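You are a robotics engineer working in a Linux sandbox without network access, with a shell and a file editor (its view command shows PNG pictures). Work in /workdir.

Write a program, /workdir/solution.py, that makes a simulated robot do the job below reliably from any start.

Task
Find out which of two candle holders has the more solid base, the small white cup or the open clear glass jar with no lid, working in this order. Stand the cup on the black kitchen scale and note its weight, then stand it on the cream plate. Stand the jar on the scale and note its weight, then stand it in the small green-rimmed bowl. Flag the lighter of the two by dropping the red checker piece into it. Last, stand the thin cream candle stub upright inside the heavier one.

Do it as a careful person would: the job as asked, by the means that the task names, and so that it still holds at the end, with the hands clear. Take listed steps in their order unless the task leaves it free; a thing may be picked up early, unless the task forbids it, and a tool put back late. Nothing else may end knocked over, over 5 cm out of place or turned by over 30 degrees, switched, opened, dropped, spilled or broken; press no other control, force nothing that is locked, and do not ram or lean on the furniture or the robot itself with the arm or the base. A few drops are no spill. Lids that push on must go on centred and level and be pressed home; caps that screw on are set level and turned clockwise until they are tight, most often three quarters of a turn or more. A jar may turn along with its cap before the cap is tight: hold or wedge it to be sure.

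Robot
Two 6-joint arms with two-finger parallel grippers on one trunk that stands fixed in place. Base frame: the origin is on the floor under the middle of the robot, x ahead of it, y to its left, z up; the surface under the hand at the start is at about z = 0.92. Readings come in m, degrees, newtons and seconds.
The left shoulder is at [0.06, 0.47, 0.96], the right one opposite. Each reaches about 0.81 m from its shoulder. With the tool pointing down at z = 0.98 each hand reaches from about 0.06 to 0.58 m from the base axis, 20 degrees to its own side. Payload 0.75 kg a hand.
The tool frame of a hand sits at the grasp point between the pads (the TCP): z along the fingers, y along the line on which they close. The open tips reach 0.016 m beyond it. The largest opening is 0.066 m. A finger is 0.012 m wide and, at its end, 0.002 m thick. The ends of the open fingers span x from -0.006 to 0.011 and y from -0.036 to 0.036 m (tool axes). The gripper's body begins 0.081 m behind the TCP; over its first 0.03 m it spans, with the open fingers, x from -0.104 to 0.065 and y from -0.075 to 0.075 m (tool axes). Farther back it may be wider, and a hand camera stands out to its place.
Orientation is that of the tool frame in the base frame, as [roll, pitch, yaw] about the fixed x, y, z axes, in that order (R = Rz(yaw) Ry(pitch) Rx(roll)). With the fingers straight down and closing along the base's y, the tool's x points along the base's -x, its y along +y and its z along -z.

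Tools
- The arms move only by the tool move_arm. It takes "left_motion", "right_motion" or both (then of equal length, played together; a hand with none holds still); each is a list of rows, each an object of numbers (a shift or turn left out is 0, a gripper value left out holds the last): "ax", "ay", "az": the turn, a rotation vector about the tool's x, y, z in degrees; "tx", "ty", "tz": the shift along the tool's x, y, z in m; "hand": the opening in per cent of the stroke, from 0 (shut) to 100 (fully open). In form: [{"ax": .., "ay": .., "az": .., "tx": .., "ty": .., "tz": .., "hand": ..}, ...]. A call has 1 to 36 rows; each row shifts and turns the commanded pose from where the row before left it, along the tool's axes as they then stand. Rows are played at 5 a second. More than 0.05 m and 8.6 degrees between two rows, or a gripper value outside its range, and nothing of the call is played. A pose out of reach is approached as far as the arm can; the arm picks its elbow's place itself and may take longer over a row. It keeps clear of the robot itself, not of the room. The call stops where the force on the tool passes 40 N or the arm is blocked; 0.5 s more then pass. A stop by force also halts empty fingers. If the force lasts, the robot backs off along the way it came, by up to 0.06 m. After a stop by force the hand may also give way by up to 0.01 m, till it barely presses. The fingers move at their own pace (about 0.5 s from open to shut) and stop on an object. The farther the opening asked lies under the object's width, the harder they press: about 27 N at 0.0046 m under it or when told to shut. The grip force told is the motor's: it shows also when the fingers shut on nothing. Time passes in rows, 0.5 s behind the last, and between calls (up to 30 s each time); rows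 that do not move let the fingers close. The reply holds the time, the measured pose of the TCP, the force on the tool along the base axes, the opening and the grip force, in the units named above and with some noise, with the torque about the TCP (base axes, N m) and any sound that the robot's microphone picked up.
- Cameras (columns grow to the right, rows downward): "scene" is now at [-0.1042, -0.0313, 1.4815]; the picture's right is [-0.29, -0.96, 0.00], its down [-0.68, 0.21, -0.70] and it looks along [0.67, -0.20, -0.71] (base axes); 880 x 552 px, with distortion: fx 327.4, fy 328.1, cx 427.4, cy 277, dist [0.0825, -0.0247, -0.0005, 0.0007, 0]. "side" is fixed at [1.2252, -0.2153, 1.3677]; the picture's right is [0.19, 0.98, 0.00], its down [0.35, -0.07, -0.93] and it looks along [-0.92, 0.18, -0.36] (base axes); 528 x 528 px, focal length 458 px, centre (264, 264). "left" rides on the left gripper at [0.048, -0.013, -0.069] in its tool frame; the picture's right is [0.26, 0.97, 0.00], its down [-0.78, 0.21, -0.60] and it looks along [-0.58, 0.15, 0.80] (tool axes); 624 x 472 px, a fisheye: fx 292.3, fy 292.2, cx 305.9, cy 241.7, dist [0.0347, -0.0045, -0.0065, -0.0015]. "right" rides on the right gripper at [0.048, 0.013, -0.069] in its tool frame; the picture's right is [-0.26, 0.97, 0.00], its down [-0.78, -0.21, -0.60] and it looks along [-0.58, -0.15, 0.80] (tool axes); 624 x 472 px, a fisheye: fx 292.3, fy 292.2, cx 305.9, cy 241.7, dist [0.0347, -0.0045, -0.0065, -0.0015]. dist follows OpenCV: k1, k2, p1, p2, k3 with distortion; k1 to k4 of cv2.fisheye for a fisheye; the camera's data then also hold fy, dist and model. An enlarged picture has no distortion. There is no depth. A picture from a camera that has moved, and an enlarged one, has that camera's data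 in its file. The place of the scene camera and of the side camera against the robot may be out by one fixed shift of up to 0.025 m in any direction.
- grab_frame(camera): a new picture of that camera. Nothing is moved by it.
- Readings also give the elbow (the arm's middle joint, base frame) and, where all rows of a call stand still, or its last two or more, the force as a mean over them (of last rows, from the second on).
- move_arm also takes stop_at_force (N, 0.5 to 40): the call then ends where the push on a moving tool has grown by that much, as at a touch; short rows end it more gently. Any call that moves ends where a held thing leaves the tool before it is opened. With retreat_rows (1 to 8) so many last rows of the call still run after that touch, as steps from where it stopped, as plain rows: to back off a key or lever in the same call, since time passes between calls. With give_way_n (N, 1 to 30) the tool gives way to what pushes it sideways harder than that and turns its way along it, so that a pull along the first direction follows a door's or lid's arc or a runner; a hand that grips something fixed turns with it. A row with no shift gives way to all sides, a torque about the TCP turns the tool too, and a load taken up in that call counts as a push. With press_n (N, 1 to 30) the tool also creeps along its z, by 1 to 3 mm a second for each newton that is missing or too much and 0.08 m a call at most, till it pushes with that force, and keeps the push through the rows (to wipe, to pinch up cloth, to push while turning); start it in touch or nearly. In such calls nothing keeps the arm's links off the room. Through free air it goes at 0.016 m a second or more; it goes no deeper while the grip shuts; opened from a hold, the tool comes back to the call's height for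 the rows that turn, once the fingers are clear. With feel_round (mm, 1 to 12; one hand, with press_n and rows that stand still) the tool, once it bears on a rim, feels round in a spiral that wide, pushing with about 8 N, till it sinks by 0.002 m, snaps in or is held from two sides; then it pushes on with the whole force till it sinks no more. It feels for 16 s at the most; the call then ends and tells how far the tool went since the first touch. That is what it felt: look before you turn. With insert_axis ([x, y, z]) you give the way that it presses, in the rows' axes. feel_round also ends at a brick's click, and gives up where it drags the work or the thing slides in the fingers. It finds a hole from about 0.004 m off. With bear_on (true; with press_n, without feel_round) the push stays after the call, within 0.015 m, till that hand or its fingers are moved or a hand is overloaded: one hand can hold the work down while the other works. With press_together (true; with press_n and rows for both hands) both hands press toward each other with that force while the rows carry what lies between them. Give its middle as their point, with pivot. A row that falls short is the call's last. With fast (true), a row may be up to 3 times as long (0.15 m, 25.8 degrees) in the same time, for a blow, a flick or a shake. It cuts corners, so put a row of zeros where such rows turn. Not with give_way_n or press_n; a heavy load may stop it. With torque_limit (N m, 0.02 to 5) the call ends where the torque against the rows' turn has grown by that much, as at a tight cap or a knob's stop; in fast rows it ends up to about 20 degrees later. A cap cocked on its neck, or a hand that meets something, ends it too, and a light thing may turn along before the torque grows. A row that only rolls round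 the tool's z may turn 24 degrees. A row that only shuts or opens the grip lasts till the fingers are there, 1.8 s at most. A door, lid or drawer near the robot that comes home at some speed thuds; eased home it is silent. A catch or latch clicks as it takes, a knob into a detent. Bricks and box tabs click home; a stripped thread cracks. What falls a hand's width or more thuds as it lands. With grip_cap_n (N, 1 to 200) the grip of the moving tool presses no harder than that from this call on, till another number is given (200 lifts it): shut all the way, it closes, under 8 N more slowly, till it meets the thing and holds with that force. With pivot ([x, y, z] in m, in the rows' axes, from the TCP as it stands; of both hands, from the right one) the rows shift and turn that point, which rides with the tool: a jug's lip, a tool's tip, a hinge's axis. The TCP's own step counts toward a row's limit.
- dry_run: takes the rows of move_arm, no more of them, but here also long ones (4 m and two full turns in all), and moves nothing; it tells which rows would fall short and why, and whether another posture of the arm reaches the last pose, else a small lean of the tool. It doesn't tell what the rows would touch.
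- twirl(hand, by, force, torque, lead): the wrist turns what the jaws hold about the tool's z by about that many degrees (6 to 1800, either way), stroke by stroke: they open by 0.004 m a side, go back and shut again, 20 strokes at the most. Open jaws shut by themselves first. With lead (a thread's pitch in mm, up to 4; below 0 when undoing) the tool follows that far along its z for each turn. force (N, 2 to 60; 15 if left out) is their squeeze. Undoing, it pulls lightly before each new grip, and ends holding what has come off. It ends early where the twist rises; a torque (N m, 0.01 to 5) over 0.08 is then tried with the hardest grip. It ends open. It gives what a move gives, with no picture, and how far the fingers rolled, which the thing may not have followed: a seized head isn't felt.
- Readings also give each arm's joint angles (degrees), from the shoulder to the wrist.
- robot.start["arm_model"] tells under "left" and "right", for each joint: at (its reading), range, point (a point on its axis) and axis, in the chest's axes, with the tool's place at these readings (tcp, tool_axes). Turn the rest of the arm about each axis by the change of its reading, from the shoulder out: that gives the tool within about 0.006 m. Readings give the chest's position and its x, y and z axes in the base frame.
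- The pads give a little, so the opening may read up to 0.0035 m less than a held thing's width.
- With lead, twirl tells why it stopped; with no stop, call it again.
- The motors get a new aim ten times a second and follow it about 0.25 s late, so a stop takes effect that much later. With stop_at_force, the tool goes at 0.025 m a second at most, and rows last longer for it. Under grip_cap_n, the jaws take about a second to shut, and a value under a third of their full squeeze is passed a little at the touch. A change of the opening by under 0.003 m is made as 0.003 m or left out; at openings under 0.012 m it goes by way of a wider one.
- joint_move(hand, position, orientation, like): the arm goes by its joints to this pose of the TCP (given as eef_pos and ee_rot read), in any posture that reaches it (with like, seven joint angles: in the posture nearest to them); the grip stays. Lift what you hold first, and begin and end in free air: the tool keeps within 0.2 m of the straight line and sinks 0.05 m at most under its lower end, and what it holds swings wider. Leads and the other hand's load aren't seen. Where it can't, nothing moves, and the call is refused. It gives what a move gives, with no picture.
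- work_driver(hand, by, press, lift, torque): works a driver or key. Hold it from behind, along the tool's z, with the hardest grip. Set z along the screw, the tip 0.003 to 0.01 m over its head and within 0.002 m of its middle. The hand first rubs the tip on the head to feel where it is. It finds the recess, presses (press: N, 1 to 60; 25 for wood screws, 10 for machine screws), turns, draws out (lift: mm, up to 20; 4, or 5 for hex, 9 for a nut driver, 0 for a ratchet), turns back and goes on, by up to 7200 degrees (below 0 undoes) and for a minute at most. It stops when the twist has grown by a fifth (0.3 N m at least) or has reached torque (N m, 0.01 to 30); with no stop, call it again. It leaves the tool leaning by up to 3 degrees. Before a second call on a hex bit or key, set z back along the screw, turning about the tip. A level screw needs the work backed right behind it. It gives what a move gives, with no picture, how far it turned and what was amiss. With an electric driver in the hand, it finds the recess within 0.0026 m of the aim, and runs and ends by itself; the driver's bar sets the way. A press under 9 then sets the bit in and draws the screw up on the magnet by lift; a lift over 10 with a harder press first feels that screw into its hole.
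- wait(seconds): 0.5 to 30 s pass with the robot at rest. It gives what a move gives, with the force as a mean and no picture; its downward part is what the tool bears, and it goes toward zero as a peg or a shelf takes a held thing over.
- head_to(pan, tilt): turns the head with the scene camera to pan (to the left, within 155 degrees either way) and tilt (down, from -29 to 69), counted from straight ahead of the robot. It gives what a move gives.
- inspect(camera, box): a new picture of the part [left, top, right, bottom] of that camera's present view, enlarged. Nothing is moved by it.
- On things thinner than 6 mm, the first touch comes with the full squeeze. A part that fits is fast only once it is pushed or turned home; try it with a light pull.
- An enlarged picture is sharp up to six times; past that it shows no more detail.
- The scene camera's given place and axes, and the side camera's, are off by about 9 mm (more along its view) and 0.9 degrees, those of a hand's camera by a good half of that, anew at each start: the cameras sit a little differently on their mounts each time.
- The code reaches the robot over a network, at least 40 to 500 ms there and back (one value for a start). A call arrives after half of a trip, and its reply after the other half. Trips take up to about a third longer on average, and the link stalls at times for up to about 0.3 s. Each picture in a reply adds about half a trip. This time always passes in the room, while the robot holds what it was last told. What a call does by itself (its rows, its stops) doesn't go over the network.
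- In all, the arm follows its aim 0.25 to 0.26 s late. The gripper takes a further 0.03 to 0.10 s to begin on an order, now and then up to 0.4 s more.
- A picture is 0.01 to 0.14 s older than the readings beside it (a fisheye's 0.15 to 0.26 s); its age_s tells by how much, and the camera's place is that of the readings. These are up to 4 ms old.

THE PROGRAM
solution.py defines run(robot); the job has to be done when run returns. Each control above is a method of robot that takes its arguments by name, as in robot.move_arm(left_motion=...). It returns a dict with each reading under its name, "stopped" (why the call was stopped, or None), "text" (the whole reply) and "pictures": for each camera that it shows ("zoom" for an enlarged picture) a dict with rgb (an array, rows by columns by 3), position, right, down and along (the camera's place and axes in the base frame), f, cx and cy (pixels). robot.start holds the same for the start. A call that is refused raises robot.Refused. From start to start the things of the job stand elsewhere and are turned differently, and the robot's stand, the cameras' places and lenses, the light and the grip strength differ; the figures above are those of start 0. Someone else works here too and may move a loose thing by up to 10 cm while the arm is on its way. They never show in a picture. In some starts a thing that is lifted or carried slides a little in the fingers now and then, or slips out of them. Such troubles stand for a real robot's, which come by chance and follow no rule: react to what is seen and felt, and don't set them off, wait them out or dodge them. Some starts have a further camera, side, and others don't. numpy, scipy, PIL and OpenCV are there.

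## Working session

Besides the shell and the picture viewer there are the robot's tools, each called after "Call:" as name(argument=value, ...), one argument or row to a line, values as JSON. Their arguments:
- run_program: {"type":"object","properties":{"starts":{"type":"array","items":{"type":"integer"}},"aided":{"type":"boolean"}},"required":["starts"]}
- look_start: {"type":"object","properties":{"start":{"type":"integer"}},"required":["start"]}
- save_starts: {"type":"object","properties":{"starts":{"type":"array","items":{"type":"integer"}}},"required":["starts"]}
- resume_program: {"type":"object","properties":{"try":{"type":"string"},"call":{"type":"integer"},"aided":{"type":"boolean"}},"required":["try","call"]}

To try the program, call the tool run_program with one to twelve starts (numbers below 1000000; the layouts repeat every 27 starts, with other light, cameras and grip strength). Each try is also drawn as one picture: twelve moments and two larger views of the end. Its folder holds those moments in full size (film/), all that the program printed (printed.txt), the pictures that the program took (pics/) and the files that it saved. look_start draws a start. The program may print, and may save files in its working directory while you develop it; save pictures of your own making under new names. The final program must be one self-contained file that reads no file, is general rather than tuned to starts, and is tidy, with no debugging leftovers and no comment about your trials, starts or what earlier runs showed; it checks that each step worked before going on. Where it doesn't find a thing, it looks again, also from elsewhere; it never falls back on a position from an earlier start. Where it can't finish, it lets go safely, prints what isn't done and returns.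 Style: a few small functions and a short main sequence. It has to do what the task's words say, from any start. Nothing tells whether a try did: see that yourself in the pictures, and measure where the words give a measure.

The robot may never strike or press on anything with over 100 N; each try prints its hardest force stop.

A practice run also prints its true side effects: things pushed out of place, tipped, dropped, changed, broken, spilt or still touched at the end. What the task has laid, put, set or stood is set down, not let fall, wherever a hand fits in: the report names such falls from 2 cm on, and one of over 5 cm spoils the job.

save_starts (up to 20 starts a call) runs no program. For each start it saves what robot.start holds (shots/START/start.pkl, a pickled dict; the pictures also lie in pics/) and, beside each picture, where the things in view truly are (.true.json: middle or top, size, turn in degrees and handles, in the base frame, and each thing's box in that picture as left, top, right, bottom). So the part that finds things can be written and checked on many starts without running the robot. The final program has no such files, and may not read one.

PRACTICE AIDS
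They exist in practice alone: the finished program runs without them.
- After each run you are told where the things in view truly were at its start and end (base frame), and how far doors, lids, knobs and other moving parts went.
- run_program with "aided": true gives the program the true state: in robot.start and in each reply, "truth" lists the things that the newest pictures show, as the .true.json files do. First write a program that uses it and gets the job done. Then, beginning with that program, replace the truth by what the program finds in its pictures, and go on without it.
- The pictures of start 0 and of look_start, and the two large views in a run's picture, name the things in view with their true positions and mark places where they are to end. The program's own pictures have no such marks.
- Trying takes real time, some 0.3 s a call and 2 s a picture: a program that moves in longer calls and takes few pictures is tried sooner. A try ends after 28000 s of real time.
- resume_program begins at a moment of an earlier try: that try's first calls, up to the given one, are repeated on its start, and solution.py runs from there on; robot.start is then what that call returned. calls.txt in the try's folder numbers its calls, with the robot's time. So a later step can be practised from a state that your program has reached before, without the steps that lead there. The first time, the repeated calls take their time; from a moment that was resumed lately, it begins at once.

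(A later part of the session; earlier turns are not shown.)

```bash
cd /workdir; sed -n 300,540p dev/main.py
```

```text
        rots = [cup.rot * heading(turn) for turn in np.radians(np.arange(0, 360, 4))]
        arcs = np.array([cup.top + rot.apply(cup.handle) for rot in rots])
        paleness = self.sample(cv2.GaussianBlur(self.colour @ np.float32(PALE), None, 1.5), self.project(arcs))
        return rots[np.argmax(paleness.min(1) + 0.3 * paleness.mean(1))]

    def text(self, middle, rot):
        """The dark characters on a light display that lies level around the middle."""
        down, right = np.mgrid[-0.022:0.022:0.0002, -0.04:0.04:0.0002]
        points = middle - np.dstack([down, right, 0 * down]) @ rot.as_matrix().T
        grey = cv2.GaussianBlur(self.sample(self.picture["rgb"][..., 1], self.project(points)), None, 1.5)
        lit = cv2.threshold(grey, 0, 1, cv2.THRESH_OTSU)[1] > 0
        ink = ndimage.binary_fill_holes(lit) & ~lit
        boxes = sorted(ndimage.find_objects(ndimage.label(ink)[0]), key=lambda box: box[1].start)
        return "".join(character(ink[box]) for box in boxes if ink[box].sum() > 150)


def character(ink):
    glyphs = np.array([[".+#".index(dot) / 2 for dot in row] for row in GLYPHS.split()]).reshape(9, -1, 7)
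    dots = cv2.resize(np.float32(ink), (7, 9), interpolation=cv2.INTER_AREA)
    errors = ((glyphs - dots[:, None]) ** 2).mean((0, 2))
    return "0123456789g"[errors.argmin()] if errors.min() < 0.07 else "?"


class Joints:
    """An arm's geometry, in the terms of its own readings."""

    def __init__(self, start, side):
        model = start["arm_model"][side]
        chain = np.array([*model["point"][1::2], model["tcp"]])
        self.shoulder = chain[0] + start["chest position"]
        self.links = norm(np.diff(chain, axis=0), axis=1)
        self.ranges = np.radians(np.delete(model["range"], 2, 0)).T

    def pose(self, angles):
        upper, fore = Rotation.from_euler("ZY", [angles[:2], [angles[0], angles[1] + angles[2]]])
        tool = fore * Rotation.from_euler("ZYZ", angles[3:])
        return self.shoulder + self.links @ [link.apply(UP) for link in (upper, fore, tool)], tool

    def angles(self, pos, rot):
        upper, fore, tool = self.links
        wrist = pos - tool * rot.apply(UP) - self.shoulder
        yaw = np.arctan2(wrist[1], wrist[0])
        elbow = np.arccos(np.clip((wrist @ wrist - upper ** 2 - fore ** 2) / (2 * upper * fore), -1, 1))
        lean = np.arctan2(norm(wrist[:2]), wrist[2]) - np.angle(upper + fore * np.exp(1j * elbow))
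        hand = Rotation.from_euler("ZY", [yaw, lean + elbow]).inv() * rot
        return np.r_[yaw, lean, elbow, hand.as_euler("ZYZ")]

    @staticmethod
    def roll(angles):
        return np.angle(np.exp(1j * (angles[3] + angles[5])))

    def strain(self, angles):
        """Grows as the elbow straightens, the hand turns aside or a joint nears the end of its range."""
        beyond = abs(angles - np.clip(angles, self.ranges[0] + 0.1, self.ranges[1] - 0.1))
        beyond[3::2] *= angles[4] > 0.3
        aside = np.arccos(np.clip(Rotation.from_euler("ZYZ", angles[3:]).as_matrix()[1, 1], -1, 1))
        return 10 * max(0, 1 - angles[2]) ** 2 + 0.4 * aside + 100 * beyond.sum()

    def slack(self, angles):
        """Sag and play of each joint; the shoulder's grow with the reach."""
        reach = self.links[:2] @ np.sin(np.cumsum(angles[1:3]))
        lever = np.array([1, reach / 0.45, 1, 1, 1, 1])
        return lever * SAG, (0.25 + 0.75 * abs(lever)) * PLAY

    def aim(self, angles, drag):
        """What to command for the joints to rest at the angles, coming from the side told by drag."""
        sag, play = self.slack(angles)
        return angles + sag + play * drag


class Arm:
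    """An arm and its camera. Its poses are the readings corrected by what that camera has shown."""

    def __init__(self, robot, side):
        self.robot, self.side, self.joints = robot, side, Joints(robot.start, side)
        self.reply, self.drag, self.least_width = robot.start, np.zeros(6), None
        self.offset, self.skew, self.camera_shift = np.zeros(3), LEVEL, np.zeros(3)

    @property
    def pos(self):
        return self.offset + self.reply[self.side + "_eef_pos"]

    @property
    def rot(self):
        return Rotation.from_euler("xyz", self.reply[self.side + "_ee_rot"], degrees=True) * self.skew

    @property
    def width(self):
        return self.reply[self.side + "_grip_width"]

    def overlooks(self, top):
        """Whether the camera is high enough to see the top of a thing."""
        return (self.pos + self.rot.apply(CAMERA + self.camera_shift) - top)[2] > 0.015

    def angles(self, pos, rot):
        return self.joints.angles(pos - self.offset, rot * self.skew.inv())

    def bearing(self, point):
        x, y, _ = point - self.offset - self.joints.shoulder
        return np.arctan2(y, x)

    def play(self, rows):
        """Plays the rows and makes sure that what is to be held is between the fingers."""
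        try:
            self.reply = self.robot.move_arm(**{self.side + "_motion": rows + [{"tx": 0}]})
        except self.robot.Refused as refusal:
            raise Setback(f"a move was refused ({refusal})") from refusal
        if self.least_width and self.width < self.least_width:
            self.least_width = None
            raise Setback(f"the {self.side} hand has lost its hold")

    def grip(self, opening, least_width=None):
        self.least_width = least_width
        self.play([{"hand": opening}])

    def move(self, pos, rot, speed=0.1):
        """One straight move that allows for sag and friction, and rolls the way that the wrist can."""
        angles, drag, rows = self.angles(self.pos, self.rot), self.drag, []
        shift, roll = pos - self.pos, self.joints.roll(self.angles(pos, rot)) - self.joints.roll(angles)
        turn = (self.rot.inv() * rot * heading(-roll)).as_rotvec()
        count = min(34, 1 + int(max(5 * norm(shift) / speed, norm(turn + UP * roll) / 0.08)))
        aim = self.joints.aim(angles, drag)
        for share in np.arange(1, count + 1) / count:
            before, (from_pos, from_rot) = angles, self.joints.pose(aim)
            turned = self.rot * Rotation.from_rotvec(share * turn) * heading(share * roll)
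            angles = self.angles(self.pos + share * shift, turned)
            drag = np.clip(drag + (angles - before) / 0.001, -1, 1)
            aim = self.joints.aim(angles, drag)
            to_pos, to_rot = self.joints.pose(aim)
            step = np.r_[from_rot.inv().apply(to_pos - from_pos), (from_rot.inv() * to_rot).as_rotvec(degrees=True)]
            rows.append(dict(zip(("tx", "ty", "tz", "ax", "ay", "az"), step.tolist())))
        try:
            self.play(rows)
        finally:
            angles = self.angles(self.pos, self.rot)
            sag, play = self.joints.slack(angles)
            self.drag = -sag / play if self.reply["stopped"] else np.clip((aim - angles - sag) / play, -1, 1)

    def reach(self, pos, rot, speed=0.05, tolerance=0.002):
        """Moves to the pose and corrects what is left, most finely along the line of the fingers."""
        self.move(pos, rot, speed)
        aside = rot.apply([0, 1, 0])
        for _ in range(4):
            left = pos - self.pos
            across = aside * (aside @ left)
            step = across * (norm(across) > tolerance / 3) + (left - across) * (norm(left - across) > tolerance)
            if not step.any():
                return
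            self.move(self.pos + step, rot if norm(step) > 0.01 else self.rot, speed)
            if norm(pos - self.pos) > max(3 * tolerance, 0.8 * norm(left)):
                raise Setback(f"the {self.side} hand is held up on its way")

    def touch_down(self, depth):
        """Sinks in small steps; tells whether the hand was borne up within the depth."""
        start, rot, lag = self.pos, self.rot, 0
        while start[2] - self.pos[2] < depth:
            height = self.pos[2]
            self.move(np.r_[start[:2], height - 0.0025], rot)
            sunk = height - self.pos[2]
            lag = lag + 0.0025 - sunk if sunk < 0.0015 else 0
            if lag > 0.0035:
                return True
        return False

    def go_home(self):
        if self.pos[2] < TABLE + 0.15:
            self.move(self.pos + way_out(self.rot) * (TABLE + 0.17 - self.pos[2]), self.rot)
        self.reach(self.joints.shoulder + [0.25, 0, 0.2], pointing(0, 0.15), 0.15, 0.02)

    def view(self, hide_fingers=True):
        view = View(self.robot.grab_frame(camera=self.side)["pictures"][self.side])
        turn = self.rot * self.skew * self.rot.inv()
        view.eye = self.pos + turn.apply(view.eye + self.offset - self.pos) + self.rot.apply(self.camera_shift)
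        view.axes = turn.apply(view.axes)
        for finger in fingers(self.width) if hide_fingers else []:
            view.hide(self.pos + self.rot.apply(finger))
        return view

    def straighten(self, thing, fit):
        """Takes the turn by which a level thing seems off as an error of the reading; gives its true top."""
        correction = thing.rot * fit.rot.inv()
        self.skew = self.skew * self.rot.inv() * correction * self.rot
        return self.pos + correction.apply(fit.top - self.pos)

    def look(self, thing, spread):
        """Measures anew where a thing is. A standing holder also shows which way is up."""
        if thing.leans:
            rise, lean = spread, 0.25
        else:
            rise, lean = 0 if thing.name == "candle" else 0.012, 0.07 if thing.mouth else 0
        fit = self.view().find(thing, thing.top, (spread, spread, rise), (lean, lean, 0), thing.rot)
        if fit.match < thing.least_match:
            raise Setback(f"the {thing.name} is not where it was")
        if thing.leans:
            thing.top, thing.rot = fit.top, fit.rot
        else:
            thing.top = self.straighten(thing, fit) if thing.mouth and thing.grips else fit.top

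    def find_camera(self):
        """Finds the camera's true place on the hand from the outline of the open fingers."""
        lines = (FINGER_OUTLINE + [0, self.width / 2, 0])[[[1, 0], [2, 1], [4, 3]]]
        lines = np.concatenate([lines, lines[:, ::-1] * [1, -1, 1]])
        points = np.linspace(lines[:, 0], lines[:, 1], 16, axis=1)
        for yaw in (0.4, -0.4, 0):
            view, axes = self.view(hide_fingers=False), self.rot.as_matrix().T
            edges = view.edges(DARK)
            shift, match = search(lambda shifts: view.match(edges, (points - shifts[:, None, None]) @ axes + self.pos),
                                  np.full(3, 0.02), 30000)
            if match > 0.5:
                self.camera_shift = shift
                return
            self.move(self.pos, pointing(yaw, 0))
        raise Setback(f"the {self.side} camera does not show the fingers")

    def align(self, scale):
        """Makes this hand agree with the head's camera on where the scale is."""
        for height in (0.17, 0.2, 0.14):
            rot = pointing(self.bearing(scale.top), 0.7)
            self.reach(scale.top + way_out(rot) * height, rot, 0.15, 0.02)
            fit = self.view().find(scale, scale.top, (0.07, 0.07, 0.03), (0.16,) * 3, scale.rot)
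            if fit.match > scale.least_match:
                self.offset = (scale.top - self.straighten(scale, fit)) * [1, 1, 0]
                return
        raise Setback(f"the {self.side} camera does not show the scale")


class Table:
    """The things of the job as the head's camera sees them."""

    def __init__(self, robot, arms):
        self.robot, self.arms, self.things = robot, arms, describe_things()
        self.eye_rise, self.whole = 0, None
        robot.head_to(pan=0, tilt=45)
        self.wide = View(robot.grab_frame(camera="scene")["pictures"]["scene"])

    def others(self, thing):
        return [other for other in self.things if other is not thing and other.top is not None]

    def zoom(self, middle=AREA_MIDDLE + UP * 0.04, half=AREA_HALF * 0.85 + UP * 0.06):
        pixels = self.wide.project(middle + np.array(list(product((-1, 0, 1), repeat=3))) * half)
        rows, columns, _ = self.wide.colour.shape
```

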